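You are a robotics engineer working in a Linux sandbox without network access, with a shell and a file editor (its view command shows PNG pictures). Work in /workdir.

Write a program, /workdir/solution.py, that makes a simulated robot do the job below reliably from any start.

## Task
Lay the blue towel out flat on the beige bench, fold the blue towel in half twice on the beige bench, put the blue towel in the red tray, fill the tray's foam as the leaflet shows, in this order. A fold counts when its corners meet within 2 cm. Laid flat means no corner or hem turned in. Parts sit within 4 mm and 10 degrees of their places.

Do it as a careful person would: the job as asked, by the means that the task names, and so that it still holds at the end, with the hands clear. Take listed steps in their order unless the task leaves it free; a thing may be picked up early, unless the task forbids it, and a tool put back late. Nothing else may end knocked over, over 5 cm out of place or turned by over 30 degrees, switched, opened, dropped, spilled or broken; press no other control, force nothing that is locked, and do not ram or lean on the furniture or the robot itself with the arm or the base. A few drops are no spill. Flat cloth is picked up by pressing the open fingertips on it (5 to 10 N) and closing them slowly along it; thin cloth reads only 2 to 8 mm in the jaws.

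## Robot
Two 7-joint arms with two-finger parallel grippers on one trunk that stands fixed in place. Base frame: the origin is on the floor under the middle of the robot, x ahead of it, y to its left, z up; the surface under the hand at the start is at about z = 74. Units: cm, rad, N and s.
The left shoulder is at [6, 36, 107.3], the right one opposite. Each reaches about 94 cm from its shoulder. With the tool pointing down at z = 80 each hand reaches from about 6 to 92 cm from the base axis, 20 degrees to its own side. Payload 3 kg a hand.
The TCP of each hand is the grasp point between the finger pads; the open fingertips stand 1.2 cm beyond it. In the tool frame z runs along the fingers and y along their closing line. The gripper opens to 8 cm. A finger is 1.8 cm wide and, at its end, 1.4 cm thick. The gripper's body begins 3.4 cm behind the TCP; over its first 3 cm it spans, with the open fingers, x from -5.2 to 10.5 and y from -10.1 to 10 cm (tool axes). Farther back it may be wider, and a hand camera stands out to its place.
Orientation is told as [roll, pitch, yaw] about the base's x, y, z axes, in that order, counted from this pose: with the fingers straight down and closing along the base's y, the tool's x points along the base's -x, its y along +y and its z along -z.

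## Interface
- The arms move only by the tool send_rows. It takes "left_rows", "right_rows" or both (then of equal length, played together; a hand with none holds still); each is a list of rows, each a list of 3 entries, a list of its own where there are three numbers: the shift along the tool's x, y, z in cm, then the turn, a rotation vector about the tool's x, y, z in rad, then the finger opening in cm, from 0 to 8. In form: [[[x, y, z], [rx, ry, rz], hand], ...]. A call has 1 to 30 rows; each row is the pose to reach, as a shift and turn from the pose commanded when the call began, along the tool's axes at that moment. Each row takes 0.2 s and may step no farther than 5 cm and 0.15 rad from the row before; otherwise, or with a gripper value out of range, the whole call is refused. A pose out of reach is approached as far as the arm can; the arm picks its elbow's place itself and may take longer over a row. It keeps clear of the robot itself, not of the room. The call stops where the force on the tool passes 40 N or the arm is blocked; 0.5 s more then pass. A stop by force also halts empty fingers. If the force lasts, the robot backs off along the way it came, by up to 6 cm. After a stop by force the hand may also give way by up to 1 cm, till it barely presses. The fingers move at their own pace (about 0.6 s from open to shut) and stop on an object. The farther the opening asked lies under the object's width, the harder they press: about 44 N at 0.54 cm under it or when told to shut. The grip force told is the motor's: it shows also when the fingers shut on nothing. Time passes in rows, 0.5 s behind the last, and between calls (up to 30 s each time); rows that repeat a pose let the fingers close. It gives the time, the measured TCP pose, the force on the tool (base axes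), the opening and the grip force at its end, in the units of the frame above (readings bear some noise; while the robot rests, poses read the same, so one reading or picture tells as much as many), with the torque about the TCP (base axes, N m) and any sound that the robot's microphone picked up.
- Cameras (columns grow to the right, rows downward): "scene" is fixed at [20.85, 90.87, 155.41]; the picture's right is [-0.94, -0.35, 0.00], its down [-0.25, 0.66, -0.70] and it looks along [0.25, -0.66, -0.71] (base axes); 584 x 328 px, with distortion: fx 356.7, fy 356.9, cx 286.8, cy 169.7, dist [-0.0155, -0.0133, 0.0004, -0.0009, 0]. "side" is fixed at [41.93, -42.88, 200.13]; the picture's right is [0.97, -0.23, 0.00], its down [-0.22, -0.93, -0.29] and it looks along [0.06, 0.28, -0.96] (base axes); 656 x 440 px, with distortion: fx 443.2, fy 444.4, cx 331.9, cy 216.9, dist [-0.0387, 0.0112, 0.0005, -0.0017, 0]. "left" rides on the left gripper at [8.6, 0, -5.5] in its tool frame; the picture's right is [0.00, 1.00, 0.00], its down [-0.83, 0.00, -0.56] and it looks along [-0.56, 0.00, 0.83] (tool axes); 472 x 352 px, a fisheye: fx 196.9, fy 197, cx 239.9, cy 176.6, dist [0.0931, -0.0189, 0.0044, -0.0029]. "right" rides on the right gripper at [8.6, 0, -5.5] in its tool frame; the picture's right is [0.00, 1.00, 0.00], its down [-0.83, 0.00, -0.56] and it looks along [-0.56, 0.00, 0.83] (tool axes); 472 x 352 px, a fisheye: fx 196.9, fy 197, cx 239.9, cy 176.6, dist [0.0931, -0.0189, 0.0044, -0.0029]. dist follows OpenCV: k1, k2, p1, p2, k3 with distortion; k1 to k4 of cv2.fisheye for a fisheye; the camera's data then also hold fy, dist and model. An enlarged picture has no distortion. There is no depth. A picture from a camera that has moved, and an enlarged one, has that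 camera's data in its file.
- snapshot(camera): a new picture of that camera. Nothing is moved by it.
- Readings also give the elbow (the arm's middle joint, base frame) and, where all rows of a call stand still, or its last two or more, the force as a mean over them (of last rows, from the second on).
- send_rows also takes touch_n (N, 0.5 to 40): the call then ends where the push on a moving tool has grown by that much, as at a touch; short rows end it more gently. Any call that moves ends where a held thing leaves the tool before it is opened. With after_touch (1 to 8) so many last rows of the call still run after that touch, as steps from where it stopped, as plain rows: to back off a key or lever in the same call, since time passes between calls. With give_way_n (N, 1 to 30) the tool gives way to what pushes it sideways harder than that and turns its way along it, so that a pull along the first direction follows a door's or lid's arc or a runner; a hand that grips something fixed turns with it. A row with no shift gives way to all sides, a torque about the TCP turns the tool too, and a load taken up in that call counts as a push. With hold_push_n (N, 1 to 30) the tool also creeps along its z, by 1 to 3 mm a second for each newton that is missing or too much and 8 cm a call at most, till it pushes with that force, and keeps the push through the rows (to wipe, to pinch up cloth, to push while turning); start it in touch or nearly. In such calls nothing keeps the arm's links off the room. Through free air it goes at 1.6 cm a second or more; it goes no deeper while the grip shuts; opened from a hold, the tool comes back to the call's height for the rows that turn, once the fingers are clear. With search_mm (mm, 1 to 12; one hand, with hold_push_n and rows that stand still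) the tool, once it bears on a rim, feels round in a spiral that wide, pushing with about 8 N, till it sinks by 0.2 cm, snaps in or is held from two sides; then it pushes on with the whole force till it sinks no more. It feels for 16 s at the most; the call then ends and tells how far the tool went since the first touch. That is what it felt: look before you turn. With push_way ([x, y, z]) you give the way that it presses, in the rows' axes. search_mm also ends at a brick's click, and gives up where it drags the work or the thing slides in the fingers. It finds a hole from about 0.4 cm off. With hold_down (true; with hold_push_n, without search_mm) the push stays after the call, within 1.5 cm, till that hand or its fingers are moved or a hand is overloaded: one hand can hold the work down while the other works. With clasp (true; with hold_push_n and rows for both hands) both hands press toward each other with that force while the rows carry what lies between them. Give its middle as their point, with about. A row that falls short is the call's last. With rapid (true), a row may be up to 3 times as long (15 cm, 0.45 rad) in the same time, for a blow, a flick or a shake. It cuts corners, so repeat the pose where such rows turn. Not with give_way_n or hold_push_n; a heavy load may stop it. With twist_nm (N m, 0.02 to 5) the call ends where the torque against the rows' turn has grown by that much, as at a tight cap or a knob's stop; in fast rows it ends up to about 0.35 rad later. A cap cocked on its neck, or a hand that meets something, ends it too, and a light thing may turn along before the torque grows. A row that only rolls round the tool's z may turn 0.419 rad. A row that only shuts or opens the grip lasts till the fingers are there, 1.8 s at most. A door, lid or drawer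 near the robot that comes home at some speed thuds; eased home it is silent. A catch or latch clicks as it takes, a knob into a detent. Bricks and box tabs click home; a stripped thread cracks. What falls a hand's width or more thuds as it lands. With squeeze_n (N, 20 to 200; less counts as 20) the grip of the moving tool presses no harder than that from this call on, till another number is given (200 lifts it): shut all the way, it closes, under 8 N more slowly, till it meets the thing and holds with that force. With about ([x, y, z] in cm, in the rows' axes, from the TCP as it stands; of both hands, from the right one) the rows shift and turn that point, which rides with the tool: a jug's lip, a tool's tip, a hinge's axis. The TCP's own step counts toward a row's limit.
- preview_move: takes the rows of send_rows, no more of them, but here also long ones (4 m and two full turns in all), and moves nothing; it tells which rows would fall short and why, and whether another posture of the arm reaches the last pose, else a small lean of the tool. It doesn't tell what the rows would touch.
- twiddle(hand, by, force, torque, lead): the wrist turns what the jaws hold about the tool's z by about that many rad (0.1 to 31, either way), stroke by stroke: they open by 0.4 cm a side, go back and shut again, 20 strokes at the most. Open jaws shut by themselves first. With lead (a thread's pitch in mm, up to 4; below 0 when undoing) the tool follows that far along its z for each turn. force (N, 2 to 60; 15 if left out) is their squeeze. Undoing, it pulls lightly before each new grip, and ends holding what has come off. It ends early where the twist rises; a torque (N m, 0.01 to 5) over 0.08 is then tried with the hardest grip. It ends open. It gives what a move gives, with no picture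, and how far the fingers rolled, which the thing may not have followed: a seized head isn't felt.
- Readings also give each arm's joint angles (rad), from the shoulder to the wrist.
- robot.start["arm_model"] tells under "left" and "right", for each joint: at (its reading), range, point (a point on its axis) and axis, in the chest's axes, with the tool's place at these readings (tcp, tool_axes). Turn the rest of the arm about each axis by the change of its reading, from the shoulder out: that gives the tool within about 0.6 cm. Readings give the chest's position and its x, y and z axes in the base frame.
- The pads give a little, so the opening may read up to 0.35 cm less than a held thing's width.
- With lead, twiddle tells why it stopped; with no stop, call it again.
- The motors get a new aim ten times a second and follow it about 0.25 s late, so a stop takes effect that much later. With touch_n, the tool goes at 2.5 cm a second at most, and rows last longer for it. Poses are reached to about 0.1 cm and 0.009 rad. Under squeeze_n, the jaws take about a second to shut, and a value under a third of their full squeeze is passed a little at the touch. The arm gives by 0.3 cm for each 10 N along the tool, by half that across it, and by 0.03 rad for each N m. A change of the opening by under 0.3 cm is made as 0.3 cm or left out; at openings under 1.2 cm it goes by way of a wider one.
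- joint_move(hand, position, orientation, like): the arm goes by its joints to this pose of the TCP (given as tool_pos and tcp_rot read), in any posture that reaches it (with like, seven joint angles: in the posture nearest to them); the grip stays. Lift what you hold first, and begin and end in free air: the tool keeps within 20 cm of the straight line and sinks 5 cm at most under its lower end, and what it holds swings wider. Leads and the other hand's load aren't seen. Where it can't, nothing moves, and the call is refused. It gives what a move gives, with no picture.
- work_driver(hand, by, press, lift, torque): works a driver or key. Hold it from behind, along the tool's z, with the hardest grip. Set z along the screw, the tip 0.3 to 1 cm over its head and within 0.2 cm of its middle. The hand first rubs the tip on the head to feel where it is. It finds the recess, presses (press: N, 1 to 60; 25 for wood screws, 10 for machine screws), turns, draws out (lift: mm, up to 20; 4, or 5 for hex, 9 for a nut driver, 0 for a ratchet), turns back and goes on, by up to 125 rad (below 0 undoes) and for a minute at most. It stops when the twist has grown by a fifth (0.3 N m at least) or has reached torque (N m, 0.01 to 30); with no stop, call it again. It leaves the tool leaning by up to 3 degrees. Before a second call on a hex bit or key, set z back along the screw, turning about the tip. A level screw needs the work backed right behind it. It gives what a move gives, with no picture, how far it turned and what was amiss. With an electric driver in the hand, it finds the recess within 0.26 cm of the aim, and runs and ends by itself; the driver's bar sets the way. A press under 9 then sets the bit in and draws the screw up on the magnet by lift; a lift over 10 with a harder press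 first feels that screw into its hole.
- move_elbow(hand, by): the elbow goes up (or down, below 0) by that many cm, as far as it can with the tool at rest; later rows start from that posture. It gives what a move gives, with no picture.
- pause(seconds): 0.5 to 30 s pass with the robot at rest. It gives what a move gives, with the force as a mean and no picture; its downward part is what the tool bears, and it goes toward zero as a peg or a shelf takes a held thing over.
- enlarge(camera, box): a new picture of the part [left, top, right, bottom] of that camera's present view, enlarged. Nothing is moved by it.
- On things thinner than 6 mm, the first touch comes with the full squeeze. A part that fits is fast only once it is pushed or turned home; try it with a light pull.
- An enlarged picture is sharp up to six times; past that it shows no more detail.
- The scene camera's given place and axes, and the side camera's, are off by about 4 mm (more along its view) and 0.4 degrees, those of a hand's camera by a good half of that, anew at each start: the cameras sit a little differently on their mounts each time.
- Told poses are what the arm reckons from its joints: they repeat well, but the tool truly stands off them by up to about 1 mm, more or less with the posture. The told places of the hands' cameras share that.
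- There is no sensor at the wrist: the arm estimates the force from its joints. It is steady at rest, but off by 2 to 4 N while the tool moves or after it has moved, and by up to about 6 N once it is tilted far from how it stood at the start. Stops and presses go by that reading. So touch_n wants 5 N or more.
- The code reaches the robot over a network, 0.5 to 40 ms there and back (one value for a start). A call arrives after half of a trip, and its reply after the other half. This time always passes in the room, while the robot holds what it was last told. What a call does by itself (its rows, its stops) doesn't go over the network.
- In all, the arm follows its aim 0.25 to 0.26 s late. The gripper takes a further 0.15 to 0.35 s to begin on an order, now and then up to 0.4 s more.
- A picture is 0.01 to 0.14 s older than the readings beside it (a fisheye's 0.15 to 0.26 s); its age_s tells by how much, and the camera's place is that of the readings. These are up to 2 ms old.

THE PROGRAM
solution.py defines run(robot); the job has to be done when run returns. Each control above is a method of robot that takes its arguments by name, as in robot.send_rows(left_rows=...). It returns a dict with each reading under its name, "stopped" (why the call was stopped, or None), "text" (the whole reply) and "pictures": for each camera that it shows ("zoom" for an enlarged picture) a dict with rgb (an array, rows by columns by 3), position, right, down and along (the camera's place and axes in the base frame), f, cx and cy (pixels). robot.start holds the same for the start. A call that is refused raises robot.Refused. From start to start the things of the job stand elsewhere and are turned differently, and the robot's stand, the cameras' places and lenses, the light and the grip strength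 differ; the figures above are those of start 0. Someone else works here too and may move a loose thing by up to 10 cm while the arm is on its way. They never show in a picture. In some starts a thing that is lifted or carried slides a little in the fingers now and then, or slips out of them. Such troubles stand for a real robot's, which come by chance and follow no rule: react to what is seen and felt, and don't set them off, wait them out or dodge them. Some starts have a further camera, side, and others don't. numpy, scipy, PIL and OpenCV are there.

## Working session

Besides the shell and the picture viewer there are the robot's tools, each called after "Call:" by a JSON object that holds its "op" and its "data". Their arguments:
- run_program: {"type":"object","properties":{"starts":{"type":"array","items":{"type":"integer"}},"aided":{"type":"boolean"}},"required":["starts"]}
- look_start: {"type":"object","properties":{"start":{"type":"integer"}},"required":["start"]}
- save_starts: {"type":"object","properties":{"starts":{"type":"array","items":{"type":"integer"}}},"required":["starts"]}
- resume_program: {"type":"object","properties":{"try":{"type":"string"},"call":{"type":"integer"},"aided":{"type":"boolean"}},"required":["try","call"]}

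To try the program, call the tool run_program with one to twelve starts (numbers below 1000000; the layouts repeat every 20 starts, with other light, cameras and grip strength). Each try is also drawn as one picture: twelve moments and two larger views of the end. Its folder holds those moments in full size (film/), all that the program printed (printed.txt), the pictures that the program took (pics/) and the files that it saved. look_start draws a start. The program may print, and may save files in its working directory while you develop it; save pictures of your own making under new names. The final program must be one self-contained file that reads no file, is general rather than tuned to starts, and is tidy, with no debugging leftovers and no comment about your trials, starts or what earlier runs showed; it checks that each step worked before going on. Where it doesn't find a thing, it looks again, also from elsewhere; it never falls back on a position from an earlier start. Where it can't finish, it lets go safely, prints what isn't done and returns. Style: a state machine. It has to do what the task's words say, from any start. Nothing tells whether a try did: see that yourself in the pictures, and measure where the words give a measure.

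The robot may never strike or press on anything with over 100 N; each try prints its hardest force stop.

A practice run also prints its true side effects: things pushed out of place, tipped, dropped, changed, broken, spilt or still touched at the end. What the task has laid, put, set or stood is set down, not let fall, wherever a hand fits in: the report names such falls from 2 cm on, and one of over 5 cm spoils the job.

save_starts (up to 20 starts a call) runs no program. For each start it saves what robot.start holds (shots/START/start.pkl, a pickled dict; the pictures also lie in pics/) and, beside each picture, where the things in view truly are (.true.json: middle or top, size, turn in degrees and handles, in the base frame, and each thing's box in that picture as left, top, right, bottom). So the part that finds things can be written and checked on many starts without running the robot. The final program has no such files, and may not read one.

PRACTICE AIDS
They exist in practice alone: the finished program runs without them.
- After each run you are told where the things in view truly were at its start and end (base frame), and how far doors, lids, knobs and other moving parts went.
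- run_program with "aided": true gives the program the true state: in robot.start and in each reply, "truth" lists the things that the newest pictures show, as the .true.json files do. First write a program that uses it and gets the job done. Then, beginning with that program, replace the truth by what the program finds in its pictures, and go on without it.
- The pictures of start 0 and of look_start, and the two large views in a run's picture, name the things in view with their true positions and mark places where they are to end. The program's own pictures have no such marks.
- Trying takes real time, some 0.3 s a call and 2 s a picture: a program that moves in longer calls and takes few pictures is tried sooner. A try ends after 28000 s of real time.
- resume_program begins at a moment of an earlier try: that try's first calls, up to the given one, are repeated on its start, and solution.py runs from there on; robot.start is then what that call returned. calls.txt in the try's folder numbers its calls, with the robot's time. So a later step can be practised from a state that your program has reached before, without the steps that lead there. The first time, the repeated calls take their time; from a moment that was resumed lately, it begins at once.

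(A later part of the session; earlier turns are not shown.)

```bash
cd /workdir; cat src/4_towel.py
```

```text
# ---------------------------------------------------------------- the towel's outline

def evened(rim):
    """A rim smoothed, anticlockwise, in steps of 0.2 cm."""
    if cv2.contourArea(rim.astype(np.float32), True) < 0:
        rim = rim[::-1]
    rim = gaussian_filter1d(rim, 1.5, axis=0, mode="wrap")
    rim = np.vstack([rim, rim[:1]])
    run = np.r_[0, np.cumsum(norm(np.diff(rim, axis=0)))]
    return np.stack([np.interp(np.arange(0, run[-1], 0.2), run, rim[:, k]) for k in (0, 1)], 1)


def area(rim):
    return cv2.contourArea(rim.astype(np.float32))


def bends(rim, span):
    a, b = rim - np.roll(rim, span, 0), np.roll(rim, -span, 0) - rim
    return np.arctan2(a[:, 0] * b[:, 1] - a[:, 1] * b[:, 0], (a * b).sum(1))


def tips(rim):
    sharp = bends(rim, 5)
    return [i for i in range(len(rim)) if sharp[i] > 0.5 and sharp[i] == sharp.take(range(i - 6, i + 7), mode="wrap").max()]


def hems(rim):
    """Stretches of the rim that may be a whole hem, best first: (score, first index, last index)."""
    sharp, wide = bends(rim, 5), bends(rim, 12)
    found = []
    for i, j in product(tips(rim), repeat=2):
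        count = (j - i) % len(rim)
        if 110 < count < 190:
            between = sharp.take(range(i + 8, i + count - 7), mode="wrap")
            rough = (np.maximum(-between - 0.2, 0) + np.maximum(between - 0.6, 0)).sum()
            score = sum(min(wide[k], 1.5) + 0.5 * min(sharp[k], 1.3) for k in (i, j))
            found.append((score - 0.2 * abs(count * 0.2 - 32) - 0.2 * rough, i, j))
    return sorted(found, reverse=True)


def chord(rim, point, direction):
    """Where a line through a point leaves the rim, backward and forward, as distances along it."""
    along = (rim[np.abs((rim - point) @ perp(direction)) < 0.4] - point) @ direction
    need(len(along) > 1 and np.ptp(along) > 2, "the towel is not where its outline suggests")
    middle = (along.min() + along.max()) / 2
    return along[along < middle].mean(), along[along > middle].mean()


class Rectangle:
    """The rectangle along the sides of a rim; u points roughly ahead and v to the left."""

    def __init__(self, rim):
        self.rim = rim
        self.centre, _, angle = cv2.minAreaRect(rim.astype(np.float32))
        self.u = towards(wrap(np.radians(angle), np.pi / 2))
        for _ in range(2):
            sides = []
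            for d in (self.u, perp(self.u), -self.u, -perp(self.u)):
                out, along = (rim - self.centre) @ d, (rim - self.centre) @ perp(d)
                side = (out > 0.3 * out.max()) & (np.abs(along) < 0.33 * np.ptp(along))
                sides.append(np.polyfit(along[side], out[side], 1) if side.sum() > 5 else (0, out.max()))
            slope, out = np.transpose(sides)
            self.centre = self.centre + self.u * (out[0] - out[2]) / 2 + perp(self.u) * (out[1] - out[3]) / 2
            self.u = towards(heading(self.u) - np.median(slope))
        self.v, self.size = perp(self.u), out[:2] + out[2:]

    def corner_gap(self):
        """How far the rim is from the rectangle's corners, at most."""
        corners = self.centre + grid([-0.5, 0.5], [-0.5, 0.5]).reshape(-1, 2) * self.size @ np.array([self.u, self.v])
        return norm(self.rim[:, None] - corners).min(0).max()


def folds_shown(rim):
    """0, 1 or 2 if the rim is that of the towel lying flat or neatly folded so many times, else None."""
    box = Rectangle(rim)
    short, long = sorted(box.size)
    whole = area(rim) > 0.96 * short * long
    if whole and short > 32.0 and box.corner_gap() < 1.1:
        return 0
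    if whole and 15.5 < short < 17.6 and 32.0 < long < 34.6 and box.corner_gap() < 2.0:
        return 1
    if area(rim) > 0.92 * short * long and short > 15 and long < 18.2:
        return 2


# ---------------------------------------------------------------- handling the towel

ELBOW_OUT = (-0.7, 1.1, 1.4, 2.1, -1.1, 1.4, -0.3)
ELBOW_UP = (0.0, 0.1, 0.0, 2.1, 0.0, 0.9, 0.0)
ABREAST = {"left": -np.pi / 2, "right": np.pi / 2}
PRESS_Z = BENCH_Z + 1.1
SPLAY = 0.25
V = dict(jut=1.5, nb=3.0, lb=2.3, inset=0.8, sb=3.2) #DEV
TILTS = {"left": 0, "right": 0.33}
OVER = -3
TRAIL = ((0, 91.2), (1, 88.2), (5, 85.7), (13.7, 78.5), (17.2, 76.6))


def pair(centre, z, span, splay=0.0, back=0.0, turn=0.0):
    """Waypoints for both hands abreast, leaning apart and back toward the robot; turn swings the pair round."""
    out = {h: towards(turn + SIGN[h] * np.pi / 2) for h in HANDS}
    return {h: way(centre + out[h] * span / 2, z, ABREAST[h] + turn, leaning(out[h], splay) + leaning(-AHEAD, back)) for h in HANDS}


def pinning(hand, pin, turn, tilt, gap):
    """The waypoint, one of a pair abreast, at which the far finger's tip rests on a point; tilt lowers the near finger."""
    u = towards(turn)
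    yaw, lean = ABREAST[hand] + turn, leaning(SIGN[hand] * perp(u), SPLAY) + leaning(-u, tilt)
    place = pin - frame(yaw, lean) @ vec(0.9, SIGN[hand] * gap / 2, 1.2)
    return way(place, place[2], yaw, lean, gap)


class Towel:
    """The two-handed work on the towel."""

    def __init__(self, rig, bench):
        self.rig, self.bench = rig, bench
        self.centre = self.lane = self.scene = None

    def ready(self, like):
        """Puts the arms, well above the bench, in a posture."""
        for hand in HANDS:
            self.rig.move(**{hand: way(z=max(92, self.rig.aim[hand][2]), grip=8)})
            goal = way((self.bench.edge + 17, self.bench.home[1] + 25 + SIGN[hand] * 22), 104, ABREAST[hand] * (like is ELBOW_OUT))
            self.rig.posture(hand, goal, like)

    def stand_back(self):
        """Takes both hands up off the towel, and the left one aside."""
        rig, paths = self.rig, {}
        for hand, pose in rig.aim.items():
            y = SIGN[hand] * max(SIGN[hand] * pose[1], SIGN[hand] * self.centre[1] + 14)
            up = way((np.clip(pose[0], 44, self.bench.edge + 20), y), max(94, pose[2]), pose[3], (0, 0), pose[6])
            paths[hand] = [way(z=max(pose[2], min(pose[2] + 4, 83))), in_reach(hand, up, 27)]
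        paths["left"].append(way((max(46, self.bench.edge + 10), self.lane + 38), 108, -0.9, (0, 0), 8))
        rig.move(**paths)

    def view(self, half=21, height=116):
        """The towel's rim as seen from above."""
        rig, bench = self.rig, self.bench
        self.stand_back()
        for _ in range(3):
            rig.move(hold=1, right=rig.overhead("right", (min(self.centre[0] - 2, bench.edge + 22), self.centre[1]), height))
            view = rig.look("right", self.centre, half, BENCH_Z + 0.2)
            rims = view.patches(is_towel(*view.tint(bench.paper["right"])), 30)
            if rims:
                middle = (rims[0].min(0) + rims[0].max(0)) / 2
                whole = np.abs(rims[0] - self.centre).max() < half + 0.5
                self.centre = middle
                if whole:
                    self.scene = view
                    return evened(rims[0])
            half, height = half + 6, min(height + 8, 126)
        raise Setback("the towel is not in sight")

    def reachable(self, *pairs):
        return {h: [in_reach(h, filled(p[h], self.rig.aim[h]), 27) for p in pairs] for h in HANDS}

    def sweep(self, *pairs, **arguments):
        """Moves both hands, with the towel, through pairs of waypoints."""
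        self.rig.move(**self.reachable(*pairs), **arguments)

    # ----- taking hold

    def stances(self, hand, xy, yaw, opening):
        """Ways to set open fingertips on a point, square to a yaw and clear of the things around: (cost, waypoint)."""
        obstacles, found = self.bench.obstacles(), []
        for quarter, lean in product((-1, 0, 1, 2), (0, -0.25, 0.25, 0.5)):
            turn = ABREAST[hand] + wrap(yaw + quarter * np.pi / 2 - ABREAST[hand])
            pose = way(xy, PRESS_Z + 0.7 * abs(lean), turn, leaning(towards(turn), lean), opening)
            if room(pose, obstacles) > 0.5 and 25 < norm(stretch_of(hand, pose)) < 71.3:
                found.append((abs(turn - ABREAST[hand]) + 2 * abs(lean) + lean + 0.8 * abs(quarter), pose))
        return found

    def approach(self, grasps):
        """Paths that bring the hands from well above to just over their grasps."""
        paths = {}
        for hand, grasp in grasps.items():
            high = 103 if hand == "left" and grasp[0] > self.bench.leaflet[0] - 12 else 90
            paths[hand] = [in_reach(hand, filled(way(z=min(z, self.rig.aim[hand][2])), grasp), 27) for z in (high, 84)]
            paths[hand].append(filled(way(z=grasp[2] + 2), grasp))
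        return paths

    def press(self, grasps):
        """Brings the fingertips down on the towel."""
        rig = self.rig
        rig.move(**{h: filled(way(z=g[2] + 0.9), g) for h, g in grasps.items()})
        for _ in range(3):
            if rig.attempt(step=0.25, hold=1, **grasps):
                break
        print('  press', [(round(rig.pos[h][2] - g[2], 2), round(rig.force[h][2])) for h, g in grasps.items()], end='') #DEV

    def pinch(self, grasps):
        """Gathers a ridge of cloth between the fingers and lifts it a little."""
        self.rig.move(**self.approach(grasps))
        self.press(grasps)
        self.rig.fingers({"squeeze_n": 200}, **{h: [*np.linspace(g[6], 1.4, 5)[1:], 0, 0, 0] for h, g in grasps.items()})
        self.lift(list(grasps))

    def lift(self, hands):
        rig = self.rig
        if max(rig.width[h] for h in hands) > 0.9:
            rig.fingers(**{h: 0 for h in hands})
        rig.attempt(step=1.0, **{h: way(z=BENCH_Z + 4.5) for h in hands})
        print(' lifted', [rig.width[h] for h in hands]) #DEV
        need(min(rig.width[h] for h in hands) > 0.12, "a hand missed the towel")

    def tauten(self, poses, spans):
        """Draws the hands apart, through the waypoints that poses gives for each span, till the towel pulls; gives the span before."""
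        rig, pulls = self.rig, []
        for span in spans:
            self.sweep(poses(span), hold=1)
            pulls.append((rig.force["right"] - rig.force["left"]) @ unit(rig.pos["left"] - rig.pos["right"]))
            if pulls[-1] - pulls[0] > 5:
                break
        print('  span %.1f' % span, np.round(pulls).astype(int)) #DEV
        return spans[len(pulls) - 2]

    # ----- laying it flat

    def hem_grasps(self, rim):
        """Grasps at the ends of the best hem that both hands can get at, and the turns that bring the hem across."""
        for _, *ends in hems(rim)[:4]:
            options, turns = [], {}
            for hand, (k, sense) in zip(HANDS, sorted(zip(ends, (1, -1)), key=lambda end: -rim[end[0], 1])):
                along = unit(rim[(k + sense * 22) % len(rim)] - rim[(k + sense * 3) % len(rim)])
                turns[hand] = wrap(heading(along) - ABREAST[hand])
                options.append(self.stances(hand, rim[k] + 1.8 * along + 1.5 * sense * perp(along), ABREAST[hand] + turns[hand], 4.0))
            for left, right in sorted(product(*options), key=lambda both: both[0][0] + both[1][0])[:12]:
                grasps = {"left": left[1], "right": right[1]}
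                if self.rig.feasible(**self.approach(grasps)):
                    print('  hem %.1f' % _, [np.round(g[:6] - [self.bench.edge, self.lane, 74, 0, 0, 0], 1) for g in grasps.values()]) #DEV
                    return grasps, turns
        raise Setback("no hem of the towel can be got at")

    def spread(self, rim):
        """Lifts the towel by the ends of a hem and lays it toward the robot, till that hem hangs over the bench's edge."""
        grasps, turns = self.hem_grasps(rim)
        self.pinch(grasps)
        yaws = {h: np.clip(g[3] - turns[h], *sorted((0, ABREAST[h]))) for h, g in grasps.items()}

        def held(x, z, span, back=0.0):
            return {h: filled(way(yaw=yaws[h]), p) for h, p in pair(vec(self.bench.edge + x, self.lane), z, span, back=back).items()}

        self.sweep({h: way(z=86) for h in HANDS}, held(22, 109, 19))
        span = self.tauten(lambda s: held(22, 109, s), (20, 22.5, 24.5, 26, 27, 28, 29, 30))
        self.sweep(held(36, 107, span, 0.45), hold=3)
        self.sweep(held(35, 103, span, 0.45), held(28, 99, span, 0.2), held(8, 81, span), held(OVER, 78.5, span), step=2.5, hold=1)
        self.rig.fingers(left=[2, 4, 5, 5], right=[2, 4, 5, 5])
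        self.centre = vec(self.bench.edge + 14, self.lane)

    def draw_out(self, rim):
        """Draws the towel away from the robot under two fingertips on its far hem, which pulls it straight."""
        box, obstacles, grasps, goals = Rectangle(rim), self.bench.obstacles(), {}, {}
        for hand in HANDS:
            for aside in SIGN[hand] * np.arange(14.5, 3, -1):
                goals[hand] = in_reach(hand, way((self.bench.edge + TOWEL_SIDE + 1.2, self.lane + aside), PRESS_Z, 0, (0, 0), 0.5))
                if room(goals[hand], obstacles) > 1:
                    break
            point = box.centre + box.v * aside
            goals[hand][2] += 0.1 + 0.7 * norm(goals[hand][4:6])
            grasps[hand] = filled(way(point + box.u * (chord(rim, point, box.u)[1] - 1.6)), goals[hand])
        self.rig.move(**self.approach(grasps))
        self.press(grasps)
        self.rig.attempt(step=0.8, hold=1, **{h: way(goal) for h, goal in goals.items()})
        print(' drawn', [self.rig.force[h] for h in HANDS], aside) #DEV
        self.centre = vec(self.bench.edge + 19, self.lane)

    # ----- folding

    def strip_place(self):
        """The middle and heading for the doubled towel, so that one corner juts over the bench's edge and the hands have room at both ends."""
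        bench = self.bench
        side, obstacles, options = bench.berth()[1] + 11.5, bench.obstacles(), []
        for y, turn in product(side + np.arange(10, 30), np.arange(-0.55, -0.2, 0.05)):
            u, v = towards(turn), perp(towards(turn))
            end = vec(bench.edge - V['jut'] + turn, y) + v * TOWEL_SIDE / 4
            grips = {h: pinning(h, vec(*(end + u * 2.5 + SIGN[h] * v * 7.6), BENCH_Z), turn, TILTS[h], 2) for h in HANDS}
            margins = (*((norm(stretch_of(h, grips[h])) - 24) / 2 for h in HANDS), y + TOWEL_SIDE * u[1] - side - 1,
                       room(pair(end + u * 31, 77, 13.4, SPLAY, turn=turn)["left"], obstacles))
            options.append((min(*margins, 2) - abs(turn + 0.35) - 0.01 * y, end + u * TOWEL_SIDE / 2, turn, margins))
        print('  place', np.round(max(options, key=lambda option: option[0])[3], 1)) #DEV
        return max(options, key=lambda option: option[0])[1:3]

    def fold_once(self, rim):
        """Lifts the flat towel by the ends of its midline, swings it round and lays it down doubled, moving to the left."""
        bench, box = self.bench, Rectangle(rim)
        bench.edge = find_edge(self.scene, bench.paper["right"], bench.edge + 1.5, 3, self.lane + np.arange(-18, 18))
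        right, left = chord(rim, box.centre, box.v)
        middle, span, turn = box.centre + box.v * (left + right) / 2, left - right - 2.8, heading(box.u)
        goal, slant = self.strip_place()
        self.pinch({h: filled(p, way(grip=4.4)) for h, p in pair(middle, PRESS_Z, span, turn=turn).items()})
        self.sweep(pair(middle, 86, span - 1, turn=turn), pair(middle, 93, span - 1.2), step=2.5)
        span = self.tauten(lambda s: pair(middle, 93, s), span + vec(-0.8, -0.2, 0.4, 1.0))
        forward = perp(towards(slant))
        start = goal - forward * 11
        for turn in slant + np.pi / 2 * vec(1, -1) * (1 if goal[1] < -2 else -1):
            swing = [pair(middle + (start - middle) * k, 93, span - 0.3, turn=turn * k) for k in np.linspace(0, 1, 7)[1:]]
            laying = [pair(start + forward * run, z, span, turn=turn) for run, z in TRAIL]
            if self.rig.feasible(**self.reachable(*swing[1::2], *laying[::2], pair(goal + forward * 9, 77, span, turn=turn))):
                break
            print('not', turn, self.rig.preview[:300]) #DEV
        self.sweep(*swing, turn=0.1, hold=3)
        self.sweep(*laying, step=2)
        self.lay_down(forward, 0.0)
        self.centre = goal

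    def lay_down(self, forward, thickness, opening=4.0):
        """Lowers the held cloth and opens the leading fingers."""
        rig = self.rig
        rig.attempt(step=0.3, **{h: way(z=PRESS_Z + 0.55 + thickness + 0.7 * norm(rig.aim[h][4:6])) for h in HANDS})
        if V.get('pics') and thickness: rig.robot.enlarge(camera='right', box=[110, 100, 370, 270]); rig.robot.tw('down') #DEV
        rig.attempt(hold=1, **{h: [way(rig.aim[h][:2] + forward * gap / 2, grip=gap) for gap in np.linspace(0.2, 1, 5) * opening] for h in HANDS})

    def scoop(self, rim, bites, tilts, thickness):
        """Takes every layer of the near end at both corners: one finger of each hand pins it and the other pushes it against that."""
        rig, box = self.rig, Rectangle(rim)
        turn, end = heading(box.u), box.centre - box.u * (box.size[0] / 2 - 3)
        sides = dict(zip(HANDS[::-1], chord(rim, end, box.v)))
        pins = {}
        for hand, aside in sides.items():
            hem = chord(rim, end + box.v * (aside - SIGN[hand] * 2.3), box.u)[0]
            pins[hand] = vec(*(end + box.u * (hem + bites[hand]) + box.v * (aside - SIGN[hand] * V['inset'])), BENCH_Z + thickness)

        def poses(hand, shares, up):
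            gaps = [1.3 + bites[hand] * share for share in shares]
            return [pinning(hand, pins[hand] + vec(0, 0, up), turn, tilts[hand] or 1.05 * thickness / (gap + 1.4), gap) for gap in gaps]

        hover = {h: poses(h, [1], 3)[0] for h in HANDS}
        rig.move(**{h: [filled(way(p[:2] + box.u * 12 + SIGN[h] * box.v * 3, 90, lean=leaning(SIGN[h] * box.v, SPLAY)), p), p] for h, p in hover.items()})
        self.press({h: poses(h, [1], -0.25)[0] for h in HANDS})
        if V.get('pics'): rig.robot.enlarge(camera='right', box=[110, 100, 370, 270]) #DEV
        rig.attempt(options={"squeeze_n": 200}, **{h: poses(h, np.linspace(1, 0, 6)[1:], -0.25) + [filled(way(grip=0), poses(h, [-0.2], up)[0])
                                                                                                   for up in (-0.1, 0, 0.1, 0.2)] for h in HANDS})
        rig.fingers(left=0, right=0)
        rig.attempt(step=1.0, **{h: way(rig.aim[h][:2] + box.u * 1.5, BENCH_Z + 4.5) for h in HANDS})
        print(' scooped', [rig.width[h] for h in HANDS]) #DEV
        if V.get('pics'): rig.robot.enlarge(camera='right', box=[110, 100, 370, 270]); rig.robot.tw('lifted') #DEV
        need(min(rig.width.values()) > 0.12, "a hand missed the towel")
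        return sides["left"] - sides["right"] - 2 * V['inset'] - 1.4

    def fold_twice(self, rim):
        """Carries the jutting end of the doubled towel over onto its far end."""
        box, bites = Rectangle(rim), {"left": V['lb'], "right": V['nb']}
        far, turn = box.centre + box.u * box.size[0] / 2, heading(box.u)
        print('  jut %.2f' % (self.bench.edge - rim[:, 0].min()), 'edge %.2f' % (self.bench.edge - self.rig.robot.edge)) #DEV
        span = self.scoop(rim, bites, TILTS, 0.26)
        end = far + box.v * np.mean(chord(rim, far - box.u * 2.5, box.v))
        arc = ((21, 84.2), (14.2, 88.4), (10, 87.3), (5.7, 84), (1.5, 79.2), (0, 77.4))
        self.sweep(*({h: pair(end - box.u * (short + bites[h]), z, span, SPLAY, turn=turn)[h] for h in HANDS} for short, z in arc), step=1.5)
        self.lay_down(box.u, 0.45)
        self.centre = box.centre + box.u * 8.3

    # ----- stowing

    def stow(self, rim):
        """Scoops up both ends of the last crease and trails the folded towel into the tray's compartment."""
        box, tray = Rectangle(rim), self.bench.tray
        span = self.scoop(rim, dict.fromkeys(HANDS, V['sb']), dict.fromkeys(HANDS, 0), 0.5)
        goal, u = posed(COMPARTMENT, tray)[:2], towards(tray[3])
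        self.sweep(*(pair(box.centre + box.u * ahead, z, span, SPLAY, turn=heading(box.u)) for ahead, z in ((0, 87), (4, 94))), step=2.5)
        self.sweep(pair(goal + u * 5, 94, span - 0.5, SPLAY, turn=tray[3]))
        span = self.tauten(lambda s: pair(goal + u * 5, 94, s, SPLAY, turn=tray[3]), span + vec(-0.5, 0.1, 0.7, 1.3))
        self.sweep(pair(goal + u * 9.6, 92.5, span, SPLAY, turn=tray[3]), step=2, hold=3)
        if V.get('pics'): self.rig.robot.enlarge(camera='right', box=[110, 40, 370, 270]); self.rig.robot.tw('hung') #DEV
        path = ((9.6, 89.8), (8.7, 87.3), (5.2, 85), (-2.3, 79.4), (-5.4, 77.8))
        self.sweep(*(pair(goal + u * ahead, z, span, SPLAY, turn=tray[3]) for ahead, z in path), step=1.5)
        self.lay_down(-u, 0.9, 3.4)
        self.centre = goal
```

```bash
cd /workdir; cat src/0_base.py src/1_see.py
```

```text
"""Spreads and folds the blue towel, stows it in the red tray and fills the tray's foam."""
from collections import Counter
from dataclasses import dataclass
from itertools import product
from typing import Callable

import cv2
import numpy as np
from scipy.ndimage import gaussian_filter1d, map_coordinates
from scipy.optimize import least_squares
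from scipy.spatial.transform import Rotation

HANDS = ("left", "right")
SIGN = {"left": 1.0, "right": -1.0}
SHOULDER = {"left": np.array([6.0, 36.0, 107.3]), "right": np.array([6.0, -36.0, 107.3])}
DOWN = np.diag([-1.0, 1.0, -1.0])
BENCH_Z, POCKET_Z, FOAM_Z = 74.0, 74.5, 76.26
TOWEL_SIDE = 33.3


class Setback(Exception):
    """A step did not come off; the state machine decides how to go on."""


def need(condition, complaint):
    if not condition:
        raise Setback(complaint)


# ---------------------------------------------------------------- geometry

def vec(*values):
    return np.array(values, float)


AHEAD, LEFT = vec(1, 0), vec(0, 1)


def norm(v):
    return np.linalg.norm(v, axis=-1)


def unit(v):
    return np.asarray(v, float) / (norm(v)[..., None] + 1e-12)


def perp(v):
    return vec(-v[1], v[0])


def heading(v):
    return float(np.arctan2(v[1], v[0]))


def towards(angle):
    return vec(np.cos(angle), np.sin(angle))


def wrap(angle, period=2 * np.pi):
    return (angle + period / 2) % period - period / 2


def bearing(hand, xy):
    return heading(np.asarray(xy)[:2] - SHOULDER[hand][:2])


def grid(*ranges):
    return np.stack(np.meshgrid(*ranges, indexing="ij"), -1)


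def posed(points, pose):
    """Points of a thing that stands at pose [x, y, z, yaw]."""
    c, s = towards(pose[3])
    return np.asarray(points) @ np.array([[c, s, 0], [-s, c, 0], [0, 0, 1]]) + pose[:3]


def box_distance(offsets, half):
    """Signed distance from a box about the origin."""
    out = np.abs(offsets) - half
    return norm(np.maximum(out, 0)) + np.minimum(out.max(-1), 0)


def frame(yaw, lean=(0.0, 0.0)):
    """Tool axes: fingers down, turned by yaw, then leant by a level rotation vector."""
    turn = Rotation.from_rotvec([lean[0], lean[1], 0]) * Rotation.from_rotvec([0, 0, yaw])
    return turn.as_matrix() @ DOWN


def leaning(side, angle):
    """The lean that takes the gripper's body toward a side."""
    return perp(unit(side)) * angle


def way(xy=None, z=None, yaw=None, lean=None, grip=None):
    """A waypoint [x, y, z, yaw, lean x, lean y, opening]; what is left out stays as it is."""
    blank = (np.nan, np.nan)
    parts = (*(blank if xy is None else xy[:2]), z, yaw, *(blank if lean is None else lean), grip)
    return np.array([np.nan if v is None else v for v in parts], float)


def filled(waypoint, before):
    return np.where(np.isnan(waypoint), before, waypoint)


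def turned(*profile):
    """Points on a body of revolution, from (height, radius) pairs."""
    return np.array([[*(r * towards(a)), z] for z, r in profile for a in np.arange(32) * np.pi / 16])


def boxed(*profile):
    """Points round a block, from (height, half length, half width)."""
    steps = np.linspace(-1, 1, 5 + int(1.5 * profile[0][1]))
    rim = [(i, j) for i in steps for j in steps if 1 in (abs(i), abs(j))]
    return np.array([[i * a, j * b, z] for z, a, b in profile for i, j in rim])


COMPASS = np.array([towards(a) for a in np.arange(24) * np.pi / 12]).T


# ---------------------------------------------------------------- the things of the job

@dataclass(eq=False)
class Part:
    name: str
    colour: Callable        # which tints belong to its coloured portion
    marker: np.ndarray      # points on that portion
    body: np.ndarray        # points on all of it
    waist: float            # the height up to which its sides are straight
    pocket: tuple           # its place in the tray: x, y, yaw
    hole: tuple             # the pocket's radius, or its half length and half width
    period: float = 0.0     # the turn after which it looks the same; 0 if it is round

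    def width(self, twist=0.0):
        return 2 * (self.body[:, :2] @ perp(towards(twist))).max()

    @property
    def height(self):
        return self.body[:, 2].max()


OIL = Part("oil bottle", lambda u, v, w: (u > 0.6) & (v > -0.15), turned((5.95, 0.74), (7.07, 0.74), (8.6, 0.1)),
           turned((0, 1.58), (2.5, 1.58), (5, 1.58), (7.1, 0.74), (8, 0.3), (8.6, 0.1)), 5.0, (-13.5, -7.5, 0), (1.67,))
TIN = Part("grease tin", lambda u, v, w: (u < -0.62) & (v < 0.05), turned((2.8, 2.4), (3.6, 2.4)),
           turned((0, 2.35), (2.5, 2.4), (3.6, 2.4)), 3.6, (-13.0, 7.0, 0), (2.45,))
BITS = Part("bit case", lambda u, v, w: (u > 0.3) & (v < -0.25), boxed((2.42, 2.6, 1.0), (4.05, 2.6, 1.0), (4.2, 2.45, 0.85)),
            boxed((0, 2.65, 1.08), (2.5, 2.65, 1.08), (4.2, 2.65, 1.08)), 4.1, (-7.5, 0.53, np.pi / 2), (2.76, 1.19), np.pi)
LOCK = Part("threadlock bottle", lambda u, v, w: (u < -0.3) & (v > 0.42), turned((3.95, 1.15), (4.03, 1.15)),
            turned((0, 1.15), (2, 1.15), (4, 1.15), (5.8, 0.7), (7.1, 0.15)), 4.0, (-14.0, -0.37, 0), (1.22,))
COUPLING = Part("air coupling", lambda u, v, w: w < 0.72, turned((4.2, 0.6)),
                turned((0, 0.8), (2.5, 1.03), (4.2, 1.03)), 4.1, (-7.5, -7.5, 0), (0.93,))
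PLUGS = Part("earplug case", lambda u, v, w: (u > 0) & (u < 0.5) & (v > 0.3), boxed((2.82, 1.19, 1.19), (3.85, 1.19, 1.19), (4, 1.04, 1.04)),
             boxed((0, 1.28, 1.28), (2.5, 1.28, 1.28), (4, 1.28, 1.28)), 3.9, (-7.2, 8.0, 0), (1.39, 1.39), np.pi / 2)
LEAFLET_ORDER = (OIL, TIN, BITS, LOCK, COUPLING, PLUGS)
TRAY = boxed((0, 17.5, 11.5), (3, 17.5, 11.5))
COMPARTMENT = vec(6.5, 0, 0.4)
LEAFLET = np.array([[10.2 * up, along, 28.7 * up] for up in np.linspace(0, 1, 20) for along in np.linspace(0, 42, 22)])


def pocket_of(part, tray):
    return vec(*posed([*part.pocket[:2], POCKET_Z - BENCH_Z], tray), tray[3] + part.pocket[2])
# ---------------------------------------------------------------- seeing

def project(cam, points):
    """Pixels of base-frame points in a picture."""
    d = np.asarray(points, float) - cam["position"]
    x, y, z = d @ cam["right"], d @ cam["down"], d @ cam["along"]
    if cam.get("model") == "fisheye":
        r = np.hypot(x, y) + 1e-9
        t = np.arctan2(r, z)
        scale = t * np.polyval([*cam["dist"][3::-1], 1], t * t) / r
    else:
        scale = 1 / np.maximum(z, 1e-3)
    return np.stack([cam["f"] * x * scale + cam["cx"], cam.get("fy", cam["f"]) * y * scale + cam["cy"]], -1)


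class TopView:
    """A picture redrawn as a map of a level plane: columns run along x, rows along y."""

    def __init__(self, cam, centre, half, z=BENCH_Z, res=0.1):
        half = np.broadcast_to(half, 2)
        self.eye, self.origin, self.z, self.res = vec(*cam["position"]), vec(*centre[:2]) - half, z, res
        self.xy = np.stack(np.meshgrid(*(o + np.arange(0, 2 * h, res) for o, h in zip(self.origin, half))), -1)
        uv = project(cam, np.dstack([self.xy, np.full(self.xy.shape[:2], z)])).astype(np.float32)
        self.seen = ((uv > 0) & (uv < np.array(cam["rgb"].shape[1::-1]) - 1)).all(-1)
        smooth = cv2.GaussianBlur(cam["rgb"].astype(np.float32), (0, 0), 0.8)
        self.rgb = cv2.remap(smooth, uv[..., 0], uv[..., 1], cv2.INTER_LINEAR)

    def place(self, pixels):
        return self.origin + np.asarray(pixels, float) * self.res

    def cast(self, points):
        """Where points in space show on the map."""
        d = np.asarray(points, float) - self.eye
        return self.eye[:2] + d[..., :2] * (self.z - self.eye[2]) / np.minimum(d[..., 2:], -1.0)

    def sample(self, image, points):
        pixels = (self.cast(points) - self.origin) / self.res
        return map_coordinates(image, [pixels[..., 1], pixels[..., 0]], order=1, mode="nearest")

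    def silhouette(self, points, margin=0.0):
        pixels = np.clip((self.cast(points) - self.origin) / self.res, -9999, 9999).astype(np.int32)
        mask, hull = np.zeros(self.seen.shape, np.uint8), cv2.convexHull(pixels)
        cv2.fillConvexPoly(mask, hull, 1)
        cv2.polylines(mask, [hull], True, 1, 1 + int(2 * margin / self.res))
        return mask > 0

    def tint(self, paper):
        """Redness and blueness beside the bench's own colour, and brightness beside the pixel's surroundings."""
        c = self.rgb / paper + 0.08
        around = cv2.morphologyEx(c.max(-1), cv2.MORPH_CLOSE, np.ones((int(1.7 / self.res) | 1,) * 2))
        return np.log(c[..., 0] / c[..., 1]), np.log(c[..., 2] / c[..., 1]), c.max(-1) / around

    def patches(self, mask, least, speck=0.0, gap=0.0):
        """The rims of a mask's patches of at least that area, largest first."""
        mask = (mask & self.seen).astype(np.uint8)
        for operation, size in ((cv2.MORPH_OPEN, speck), (cv2.MORPH_CLOSE, gap)):
            kernel = cv2.getStructuringElement(cv2.MORPH_ELLIPSE, (int(size / self.res) | 1,) * 2)
            mask = cv2.morphologyEx(mask, operation, kernel)
        rims = sorted(cv2.findContours(mask, cv2.RETR_LIST, cv2.CHAIN_APPROX_NONE)[0], key=cv2.contourArea)
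        return [self.place(rim[:, 0]) for rim in rims[::-1] if cv2.contourArea(rim) * self.res ** 2 > least]

    def match(self, rim, shape, z, yaws):
        """The pose at height z in which a shape best fills a rim, and the mean misfit."""
        reach = (rim @ COMPASS).max(0) + self.res / 2
        level = z + shape[:, 2].mean()
        scale = (self.eye[2] - level) / (self.eye[2] - self.z)
        guess = self.eye[:2] + (rim.mean(0) - self.eye[:2]) * scale

        def misfit(p):
            return ((self.cast(posed(shape, vec(p[0], p[1], z, p[2]))) @ COMPASS).max(0) - reach) * scale

        yaw = min(yaws, key=lambda a: misfit([*guess, a]).std())
        fit = least_squares(lambda p: np.r_[misfit(p), 0.02 * (p[2] - yaw)], [*guess, yaw],
                            loss="soft_l1", f_scale=0.05, max_nfev=30)
        return vec(fit.x[0], fit.x[1], z, fit.x[2]), np.abs(fit.fun).mean()


def bench_colour(view):
    palest = view.rgb.min(-1)
    low, high = np.percentile(palest[view.seen], [60, 80])
    return np.median(view.rgb[view.seen & (palest >= low) & (palest <= high)], 0)


def is_towel(u, v, w):
    return (u < -0.25) & (v > 0.22)


def is_tray(u, v, w):
    return (u > 0.45) & (v > -0.3)


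def is_brass(u, v, w):
    return (u > -0.05) & (u < 0.3) & (v < -0.11) & (w > 0.7)


def rises(view, shade, lines, across):
    """How much a shade rises across each of the lines."""
    rise = view.sample(shade, lines + across) - view.sample(shade, lines - across)
    return 0.7 * np.median(rise, -1) + 0.3 * rise.mean(-1)


def find_edge(view, paper, farthest, depth, ys):
    """The x of the bench's front edge."""
    shade, xs = np.clip((view.rgb / paper).max(-1), 0.5, 1.0), farthest - np.arange(0, depth, 0.05)
    return xs[rises(view, shade, grid(xs, ys, [BENCH_Z])[:, :, 0], vec(0.2, 0, 0)).argmax()]


def find_bench(view, paper, tray):
    """The bench's front edge, its left end and the pose of the leaflet's lower right corner."""
    edge = find_edge(view, paper, tray[0] - 16, 15, tray[1] + np.arange(45, 75))
    shade, ys = np.clip((view.rgb / paper).max(-1), 0.57, 1.0), tray[1] + np.arange(60, 105, 0.1)
    lines = grid(edge + np.arange(2, 22), ys, [BENCH_Z])[:, :, 0].swapaxes(0, 1)
    end = ys[rises(view, shade, lines, vec(0, -0.4, 0)).argmax()]
    v = view.tint(paper)[1]
    shade = np.clip(v, 0, 0.07) * (v < 0.2)
    feet = grid(edge + np.arange(20, 44, 0.2), [end - 25], [BENCH_Z], np.arange(-0.25, 0.25, 0.01)).reshape(-1, 4)
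    line = np.outer(np.arange(-15, 10, 0.5), [0, 1, 0])
    foot = feet[rises(view, shade, np.array([posed(line, f) for f in feet]), vec(0.35, 0, 0)).argmax()]
    margin = posed(grid([0.6], np.arange(0, -36, -0.2), [0])[0, :, 0], foot)
    corner = margin[np.cumsum(view.sample(shade, margin) - 0.035).argmax()]
    return edge, end, vec(corner[0] - 0.6, corner[1], BENCH_Z, foot[3])


def find_parts(view, paper, hidden, floors):
    """Poses of the upright parts that a view shows; floors gives the height to look for each at."""
    tint, found, hidden = view.tint(paper), {}, hidden.copy()
    for part in sorted(floors, key=lambda p: (p is COUPLING, p is not OIL)):
        yaws = np.arange(0, part.period, 0.26) if part.period else [0.0]
        rims = view.patches(part.colour(*tint) & ~hidden, 0.6, speck=0.25, gap=0.1 if part is COUPLING else 0.4)
        fits = [view.match(rim, part.marker, floors[part], yaws) for rim in rims if np.ptp(rim, axis=0).max() < 12]
        if part is COUPLING:
            fits = [fit for fit in fits if is_brass(*(view.sample(c, posed(turned((4.2, 0.85)), fit[0])) for c in tint)).mean() > 0.6]
        pose, misfit = min(fits, key=lambda fit: fit[1], default=(None, np.inf))
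        if misfit < 0.1 + 0.004 * (view.eye[2] - BENCH_Z):
            found[part] = pose
            hidden |= view.silhouette(posed(part.body, pose), 0.3)
        globals().get('DBG', lambda *a: 0)(part, pose, misfit)
    return found


def pocket_distance(part, xy, tray):
    """Signed distance of level points from a pocket's wall."""
    pocket = pocket_of(part, tray)
    along = towards(pocket[3])
    offsets = (xy - pocket[:2]) @ np.array([along, perp(along)]).T
    return box_distance(offsets, part.hole) if part.period else norm(offsets) - part.hole[0]


def pocket_rays(view, tray, parts):
    """For each empty pocket in view, the sight lines that graze what shows of its yellow floor."""
    yellow = view.rgb[..., :2].min(-1) - view.rgb[..., 2]
    rays = {}
    for part in parts:
        near = (pocket_distance(part, view.xy, tray) < 0.8) & view.seen
        floor = yellow[near & (yellow > 12)]
        if floor.size * view.res ** 2 > 0.4:
            for rim in view.patches(near & (yellow > 0.45 * np.median(floor)), 0.3)[:1]:
                rays[part] = np.c_[rim, np.full(len(rim), view.z)][::2] - view.eye
    return rays


def pocket_misfit(eye, rays, tray):
    """How far such sight lines miss their pocket's rim or the foot of its wall."""
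    return np.concatenate([np.maximum(*(pocket_distance(part, (eye + r * (z - eye[2]) / r[:, 2:])[:, :2], tray)
                                        for z in (FOAM_Z, POCKET_Z))) for part, r in rays.items()])
```

```bash
cd /workdir; cat src/2_rig.py src/5_job.py; cat dev.py; cat build.py last.py lg.sh
```

```text
# ---------------------------------------------------------------- the arms

class Rig:
    """The two arms, moved through waypoints in the base frame."""

    def __init__(self, robot):
        self.robot = robot
        self.pos, self.axes, self.aim, self.width, self.force, self.joints = {}, {}, {}, {}, {}, {}
        self.mount, self.text = {}, ""
        self.read(robot.start)
        for h in HANDS:
            self.aim[h] = self.measured(h, min(8.0, self.width[h]))
            cam, back = dict(robot.start["pictures"][h]), self.axes[h].T
            cam["position"] = back @ (cam["position"] - self.pos[h])
            cam.update({k: back @ cam[k] for k in ("right", "down", "along")})
            self.mount[h] = cam
        self.trim = {h: np.zeros(6) for h in HANDS}

    def read(self, reply):
        self.text = reply.get("text", "")
        for h in HANDS:
            self.pos[h] = vec(*reply[h + "_tool_pos"])
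            self.axes[h] = Rotation.from_euler("xyz", reply[h + "_tcp_rot"]).as_matrix() @ DOWN
            self.width[h] = reply[h + "_gripper_width"]
            self.force[h] = vec(*reply.get(h + "_mean force", reply[h + "_ft_force"]))
            self.joints[h] = vec(*reply[h + "_joint angles"])

    def measured(self, hand, grip, about=None):
        """Where a hand is, as a waypoint; of the yaws that fit, the one nearest to about or to the wrist's turn."""
        along = self.axes[hand][:, 2]
        lean = unit(vec(along[1], -along[0])) * np.arccos(np.clip(-along[2], -1, 1))
        yaw = heading((frame(0, lean) @ DOWN).T @ self.axes[hand] @ DOWN[:, 0])
        if about is None:
            about = bearing(hand, self.pos[hand]) + SIGN[hand] * self.joints[hand][6]
        return vec(*self.pos[hand], about + wrap(yaw - about), *lean, grip)

    def rows(self, paths, step, turn):
        """Poses in small steps through each hand's waypoints, the hands keeping time."""
        paths = {h: list(np.atleast_2d(w)) for h, w in paths.items()}
        rows = {h: [self.aim[h]] for h in paths}
        for i in range(max(map(len, paths.values()))):
            goals = {h: filled(w[min(i, len(w) - 1)], rows[h][-1]) for h, w in paths.items()}
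            count = max(max(norm(d[:3]) / step, np.hypot(d[3], norm(d[4:6])) / turn + 0.05)
                        for d in (goals[h] - rows[h][-1] for h in paths))
            for h in paths:
                line = np.linspace(rows[h][-1], goals[h], int(np.ceil(count)) + 1)[1:]
                line[:, 6] = goals[h][6]
                rows[h].extend(line)
        return {h: poses[1:] for h, poses in rows.items()}

    def feasible(self, **paths):
        """Whether the arms could run through waypoints without falling short."""
        rows = {h + "_rows": self.relative(h, poses) for h, poses in self.rows(paths, 10, 0.5).items()}
        self.preview = self.robot.preview_move(**rows)["text"]
        return "fall short" not in self.preview

    def attempt(self, step=4.5, turn=0.145, hold=0, options=None, **paths):
        """Runs the hands through their waypoints, together; tells whether they got to the last."""
        rows = {h: poses + poses[-1:] * hold for h, poses in self.rows(paths, step, turn).items()}
        return all(self.send({h: rows[h][first:first + 30] for h in paths}, options or {})
                   for first in range(0, len(next(iter(rows.values()))), 30))

    def move(self, **arguments):
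        need(self.attempt(**arguments), "a move was cut short")

    def send(self, poses, options):
        reply = self.robot.send_rows(**{h + "_rows": self.relative(h, p) for h, p in poses.items()}, **options)
        self.read(reply)
        cut = reply["stopped"] or "approached as far" in reply["text"]
        for h, p in poses.items():
            self.aim[h] = self.measured(h, p[-1][6]) if cut or "hold_push_n" in options else p[-1]
        return not cut

    def relative(self, hand, poses):
        aim = self.aim[hand]
        back = frame(aim[3], aim[4:6]).T
        return [[(back @ (p[:3] - aim[:3])).tolist(),
                 Rotation.from_matrix(back @ frame(p[3], p[4:6])).as_rotvec().tolist(), float(p[6])] for p in poses]

    def fingers(self, options=None, **openings):
        """Rows that only work the grippers."""
        return self.attempt(options=options, **{h: [way(grip=g) for g in np.atleast_1d(gs)] for h, gs in openings.items()})

    def posture(self, hand, goal, like):
        """Takes a hand to an upright waypoint with its joints near the given ones."""
        self.read(self.robot.joint_move(hand=hand, position=goal[:3].tolist(), orientation=[0, 0, float(goal[3])], like=list(like)))
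        self.aim[hand] = self.measured(hand, self.aim[hand][6], goal[3])

    def trimmed(self, hand, cam, trim):
        """A hand's picture with its camera's place corrected by a shift and a turn in the tool's axes."""
        axes = self.axes[hand]
        turn = Rotation.from_rotvec(axes @ trim[3:]).as_matrix()
        return dict(cam, position=cam["position"] + axes @ trim[:3], **{k: turn @ cam[k] for k in ("right", "down", "along")})

    def shoot(self, hand, centre, half, z=BENCH_Z):
        """An enlarged picture of a patch of a level plane, from a hand's camera."""
        hx, hy = np.broadcast_to(half, 2)
        patch = grid(centre[0] + vec(-hx, 0, hx), centre[1] + vec(-hy, 0, hy), [z]).reshape(-1, 3)
        uv = project(self.mount[hand], (patch - self.pos[hand]) @ self.axes[hand])
        size = np.array(self.mount[hand]["rgb"].shape[1::-1])
        low = np.clip(uv.min(0), 0, size - 20)
        high = np.clip(uv.max(0), low + 20, size)
        cam = self.robot.enlarge(camera=hand, box=[int(v) for v in (*low, *high)])["pictures"]["zoom"]
        return self.trimmed(hand, cam, self.trim[hand])

    def look(self, hand, centre, half, z=BENCH_Z, res=0.1):
        return TopView(self.shoot(hand, centre, half, z), centre, np.add(half, 2), z, res)

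    def overhead(self, hand, xy, height, pitch=0.3):
        """The waypoint that puts a hand's camera over xy, or as near to that as it reaches."""
        p = vec(xy[0], xy[1], height) - frame(0, (0, pitch)) @ self.mount[hand]["position"]
        pose = way(p, p[2], 0, (0, pitch), 8)
        while norm(stretch_of(hand, pose)) > 70:
            pose[:2] += unit(SHOULDER[hand][:2] - pose[:2])
            pose[5] = max(pose[5] - 0.03, 0)
        return pose


def room(pose, obstacles):
    """The least distance between the gripper, at a waypoint, and some points."""
    q, gap = (obstacles - pose[:3]) @ frame(pose[3], pose[4:6]), pose[6] / 2
    boxes = (((2.65, 0, -13.4), (7.85, 10.1, 10)), ((0, 0, -2.1), (1.1, gap + 2.6, 1.3)), ((0, 0, 0.2), (0.9, gap + 1.5, 1.0)))
    return min(box_distance(q - middle, half).min() for middle, half in boxes)


def stretch_of(hand, pose):
    """From an arm's shoulder to its wrist, at a waypoint."""
    along, back = frame(pose[3], pose[4:6])[:, 2], SHOULDER[hand] - pose[:3]
    return 8.8 * unit(back - along * (back @ along)) - 21.1 * along - back


def in_reach(hand, pose, least=24, homeward=None):
    """A waypoint, leant as much as it takes for the arm to be neither at full stretch nor folded up."""
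    pose, homeward = pose.copy(), SHOULDER[hand][:2] - pose[:2] if homeward is None else homeward
    for _ in range(20):
        span = norm(stretch_of(hand, pose))
        if least < span < 71.3:
            break
        pose[4:6] += leaning(homeward, 0.04 if span > 50 else -0.04)
    return pose


def strain(hand, pose):
    """A penalty for a waypoint near the limits of an arm with its elbow up."""
    turn, span = SIGN[hand] * (pose[3] - bearing(hand, pose)), norm(stretch_of(hand, pose)[:2])
    return 0.05 * abs(turn) + 20 * max(0, turn - 1.9, -3.4 - turn) + 0.3 * max(0, 24 - span) + max(0, span - 69.5)
# ---------------------------------------------------------------- the job

class Job:
    """The states of the job; each does its step and names the next."""

    def __init__(self, robot):
        self.rig = Rig(robot)
        self.bench = Bench(self.rig)
        self.towel = Towel(self.rig, self.bench)

    def survey(self):
        self.bench.survey()
        return "clear"

    def clear(self):
        """Stands the parts that are in the towel's way farther off."""
        bench = self.bench
        bench.find_loose(bench.loose())
        limit = bench.home[1] + 53
        for part in sorted(bench.parts, key=lambda p: -p.height):
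            if bench.parts[part][1] - part.width() / 2 < limit:
                spot = bench.free_spot("left", part, (bench.edge + 4, bench.leaflet[0] - 7), (limit + 4, bench.end - 4))
                bench.shift("left", part, spot)
        bench.withdraw("left")
        return "make_room"

    def make_room(self):
        bench, towel = self.bench, self.towel
        bench.slide_tray(bench.home - vec(0, 7, 0, 0))
        side = bench.tray[1] + 11.5
        towel.lane = side + 19.2
        bench.heap = bench.heap[:0]
        towel.centre = vec(bench.edge + 22, side + 26)
        towel.ready(ELBOW_OUT)
        return "spread"
import re,sys,os,time,pickle
import numpy as np
np.set_printoptions(precision=2,suppress=True,legacy='1.25',linewidth=200)
class Spy:
    """logs every call"""
    def __init__(s,robot):
        s._r=robot; s.start=robot.start; s.Refused=robot.Refused; s.truth={}; s.n=0; s.t0=time.time(); s.t=0
        s.f=open('calls.log','w',buffering=1); s._see(robot.start)
        s.no=int(re.findall(r'start(\d+)',os.getcwd())[-1])
        s.T=pickle.load(open('/workdir/data/truth.pkl','rb'))[s.no%20]
        s.edge=s.T['beige bench_top']['top'][0]-23.75; s.ty=s.T['red tray']['centre'][1]+11.5; s.o=np.array([s.edge,s.ty,74])
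        if 'left' not in s.start.get('pictures',{}) or 'right' not in s.start['pictures']:
            s.start=dict(s.start); s.start['pictures']={}
            for c in('left','right'): q=robot.snapshot(camera=c); s._see(q); s.start['pictures'].update(q['pictures'])
            s.start.setdefault('arm_model',pickle.load(open('/workdir/shots/0/start.pkl','rb'))['arm_model'])
        sys.stdout=open('log.txt','w',buffering=1)
    def _see(s,r):
        for t in r.get('truth',[]): s.truth[t['name']+('_top' if 'top' in t else '')]=t
    def __getattr__(s,name):
        fn=getattr(s._r,name)
        def call(**kw):
            r=fn(**kw); s._see(r); s.n+=1
            o=' '.join(f'{k}={v}' for k,v in kw.items() if not k.endswith('rows'))
            hs=[h for h in('left','right') if h+'_rows' in kw or kw.get('hand')==h]
            l=f"{s.n} {name} {o}"
            if 'left_tool_pos' in r:
                s.t=r['time']; l+=f" t{r['time']}"
                for h in hs: l+=f" |{h[0]}{len(kw.get(h+'_rows',[]))} {r[h+'_tool_pos']} {np.round(r[h+'_tcp_rot'],2).tolist()} w{r[h+'_gripper_width']} F{r[h+'_ft_force']} q{np.round(r[h+'_joint angles'],1).tolist()}"
            known=('tool_pos','tcp_rot','ft_force','torque:','gripper_width','grip_force','joint angles','elbow:','joints allow','chest ','time:','mean force','stops so far','stops so')
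            ex=[x for x in r['text'].split('\n') if x.strip() and not any(k in x for k in known)] if name not in('snapshot','enlarge') else []
            if ex:
                l+=' !! '+' / '.join(ex)
                if name!='preview_move' and 'changed by as much' not in ex[0] and 'since the first touch' not in ex[0]: print(f'  !!{s.n}',re.sub(r' out of reach, approached as far as the arm can| \(the readings are from after the stop\)|; the commanded pose is now the measured one|the force on the tool passed its| \(1 is at the shoulder\)','',' / '.join(ex))[:150])
            s.f.write(l.replace(', ',',')+'\n')
            return r
        return call
    def tw(s,tag):
        t=s.truth.get('blue towel')
        if t: print(f"[{tag}] #{s.n} t{s.t:.0f}/{time.time()-s.t0:.0f}",' '.join('(%.1f %.1f %.1f)'%tuple(np.array(c)-s.o) for c in t.get('own_corners')),t.get('lies_open'),'top %.1f'%(t.get('top_z')-74),s.meet())
        else: print(f"[{tag}] #{s.n} t{s.t:.0f}/{time.time()-s.t0:.0f}")
    def meet(s):
        o=s.own(); d=sorted(np.linalg.norm(o[i]-o[k]) for i in range(4) for k in range(i))
        return 'MEET %.1f'%d[-1] if d[-1]<8 else 'meet %.1f'%d[1] if d[1]<8 else ''
    def own(s): return np.array(s.truth['blue towel']['own_corners'])[:,:2]
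    def keep(s,name,obj): pickle.dump((obj,s.truth),open(name+'.pkl','wb'))

def load(f):
    import json,cv2
    c=json.load(open(f[:-3]+'json')); c={k:(np.array(v) if isinstance(v,list) else v) for k,v in c.items()}; c['rgb']=cv2.imread(f)[...,::-1].copy(); return c
import glob,sys,re
src='\n\n'.join(open(f).read().rstrip()+'\n' for f in sorted(glob.glob('/workdir/src/*.py')))
open('/workdir/main.py','w').write(src)
if 'final' in sys.argv:
    out=''.join(l for l in src.splitlines(True) if '#DEV' not in l and 'DBG' not in l)
    open('/workdir/solution.py','w').write(out)
import glob,cv2,sys
from mont import mont
# last.py n cols size runs...
n,cols,sz=map(int,sys.argv[1:4]); ims=[]
for d in sys.argv[4:]:
  for dd in sorted(glob.glob(f'runs/{d}*'),key=lambda d:(d[:8],int(d.split('start')[1]))):
    f=sorted(x for x in glob.glob(dd+'/pics/*.png') if '/000_' not in x)[-n:]
    for x in f:
        i=cv2.imread(x); k=sz/max(i.shape[:2]); i=cv2.resize(i,None,fx=k,fy=k,interpolation=cv2.INTER_AREA); cv2.putText(i,dd.split('start')[1]+':'+x.split('/')[-1][:3],(3,14),0,.45,(0,255,255),1); ims.append(i)
    if n==cols: ims+=[ims[0]*0]*(n-len(f))
cv2.imwrite('tmp/a.png',mont(ims,cols))
#!/bin/bash
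for d in $(ls -d runs/$1* | sort -t t -k3 -n); do echo == ${d#runs/}; grep -v '^ *!![0-9]* stops so far[^/]*$' $d/log.txt | sed 's/ *!![0-9]* stops so far[^/]*$//; s/stops so far[^/]*\///' | grep -E "${2:-.}" | cut -c1-${3:-200}; done
```

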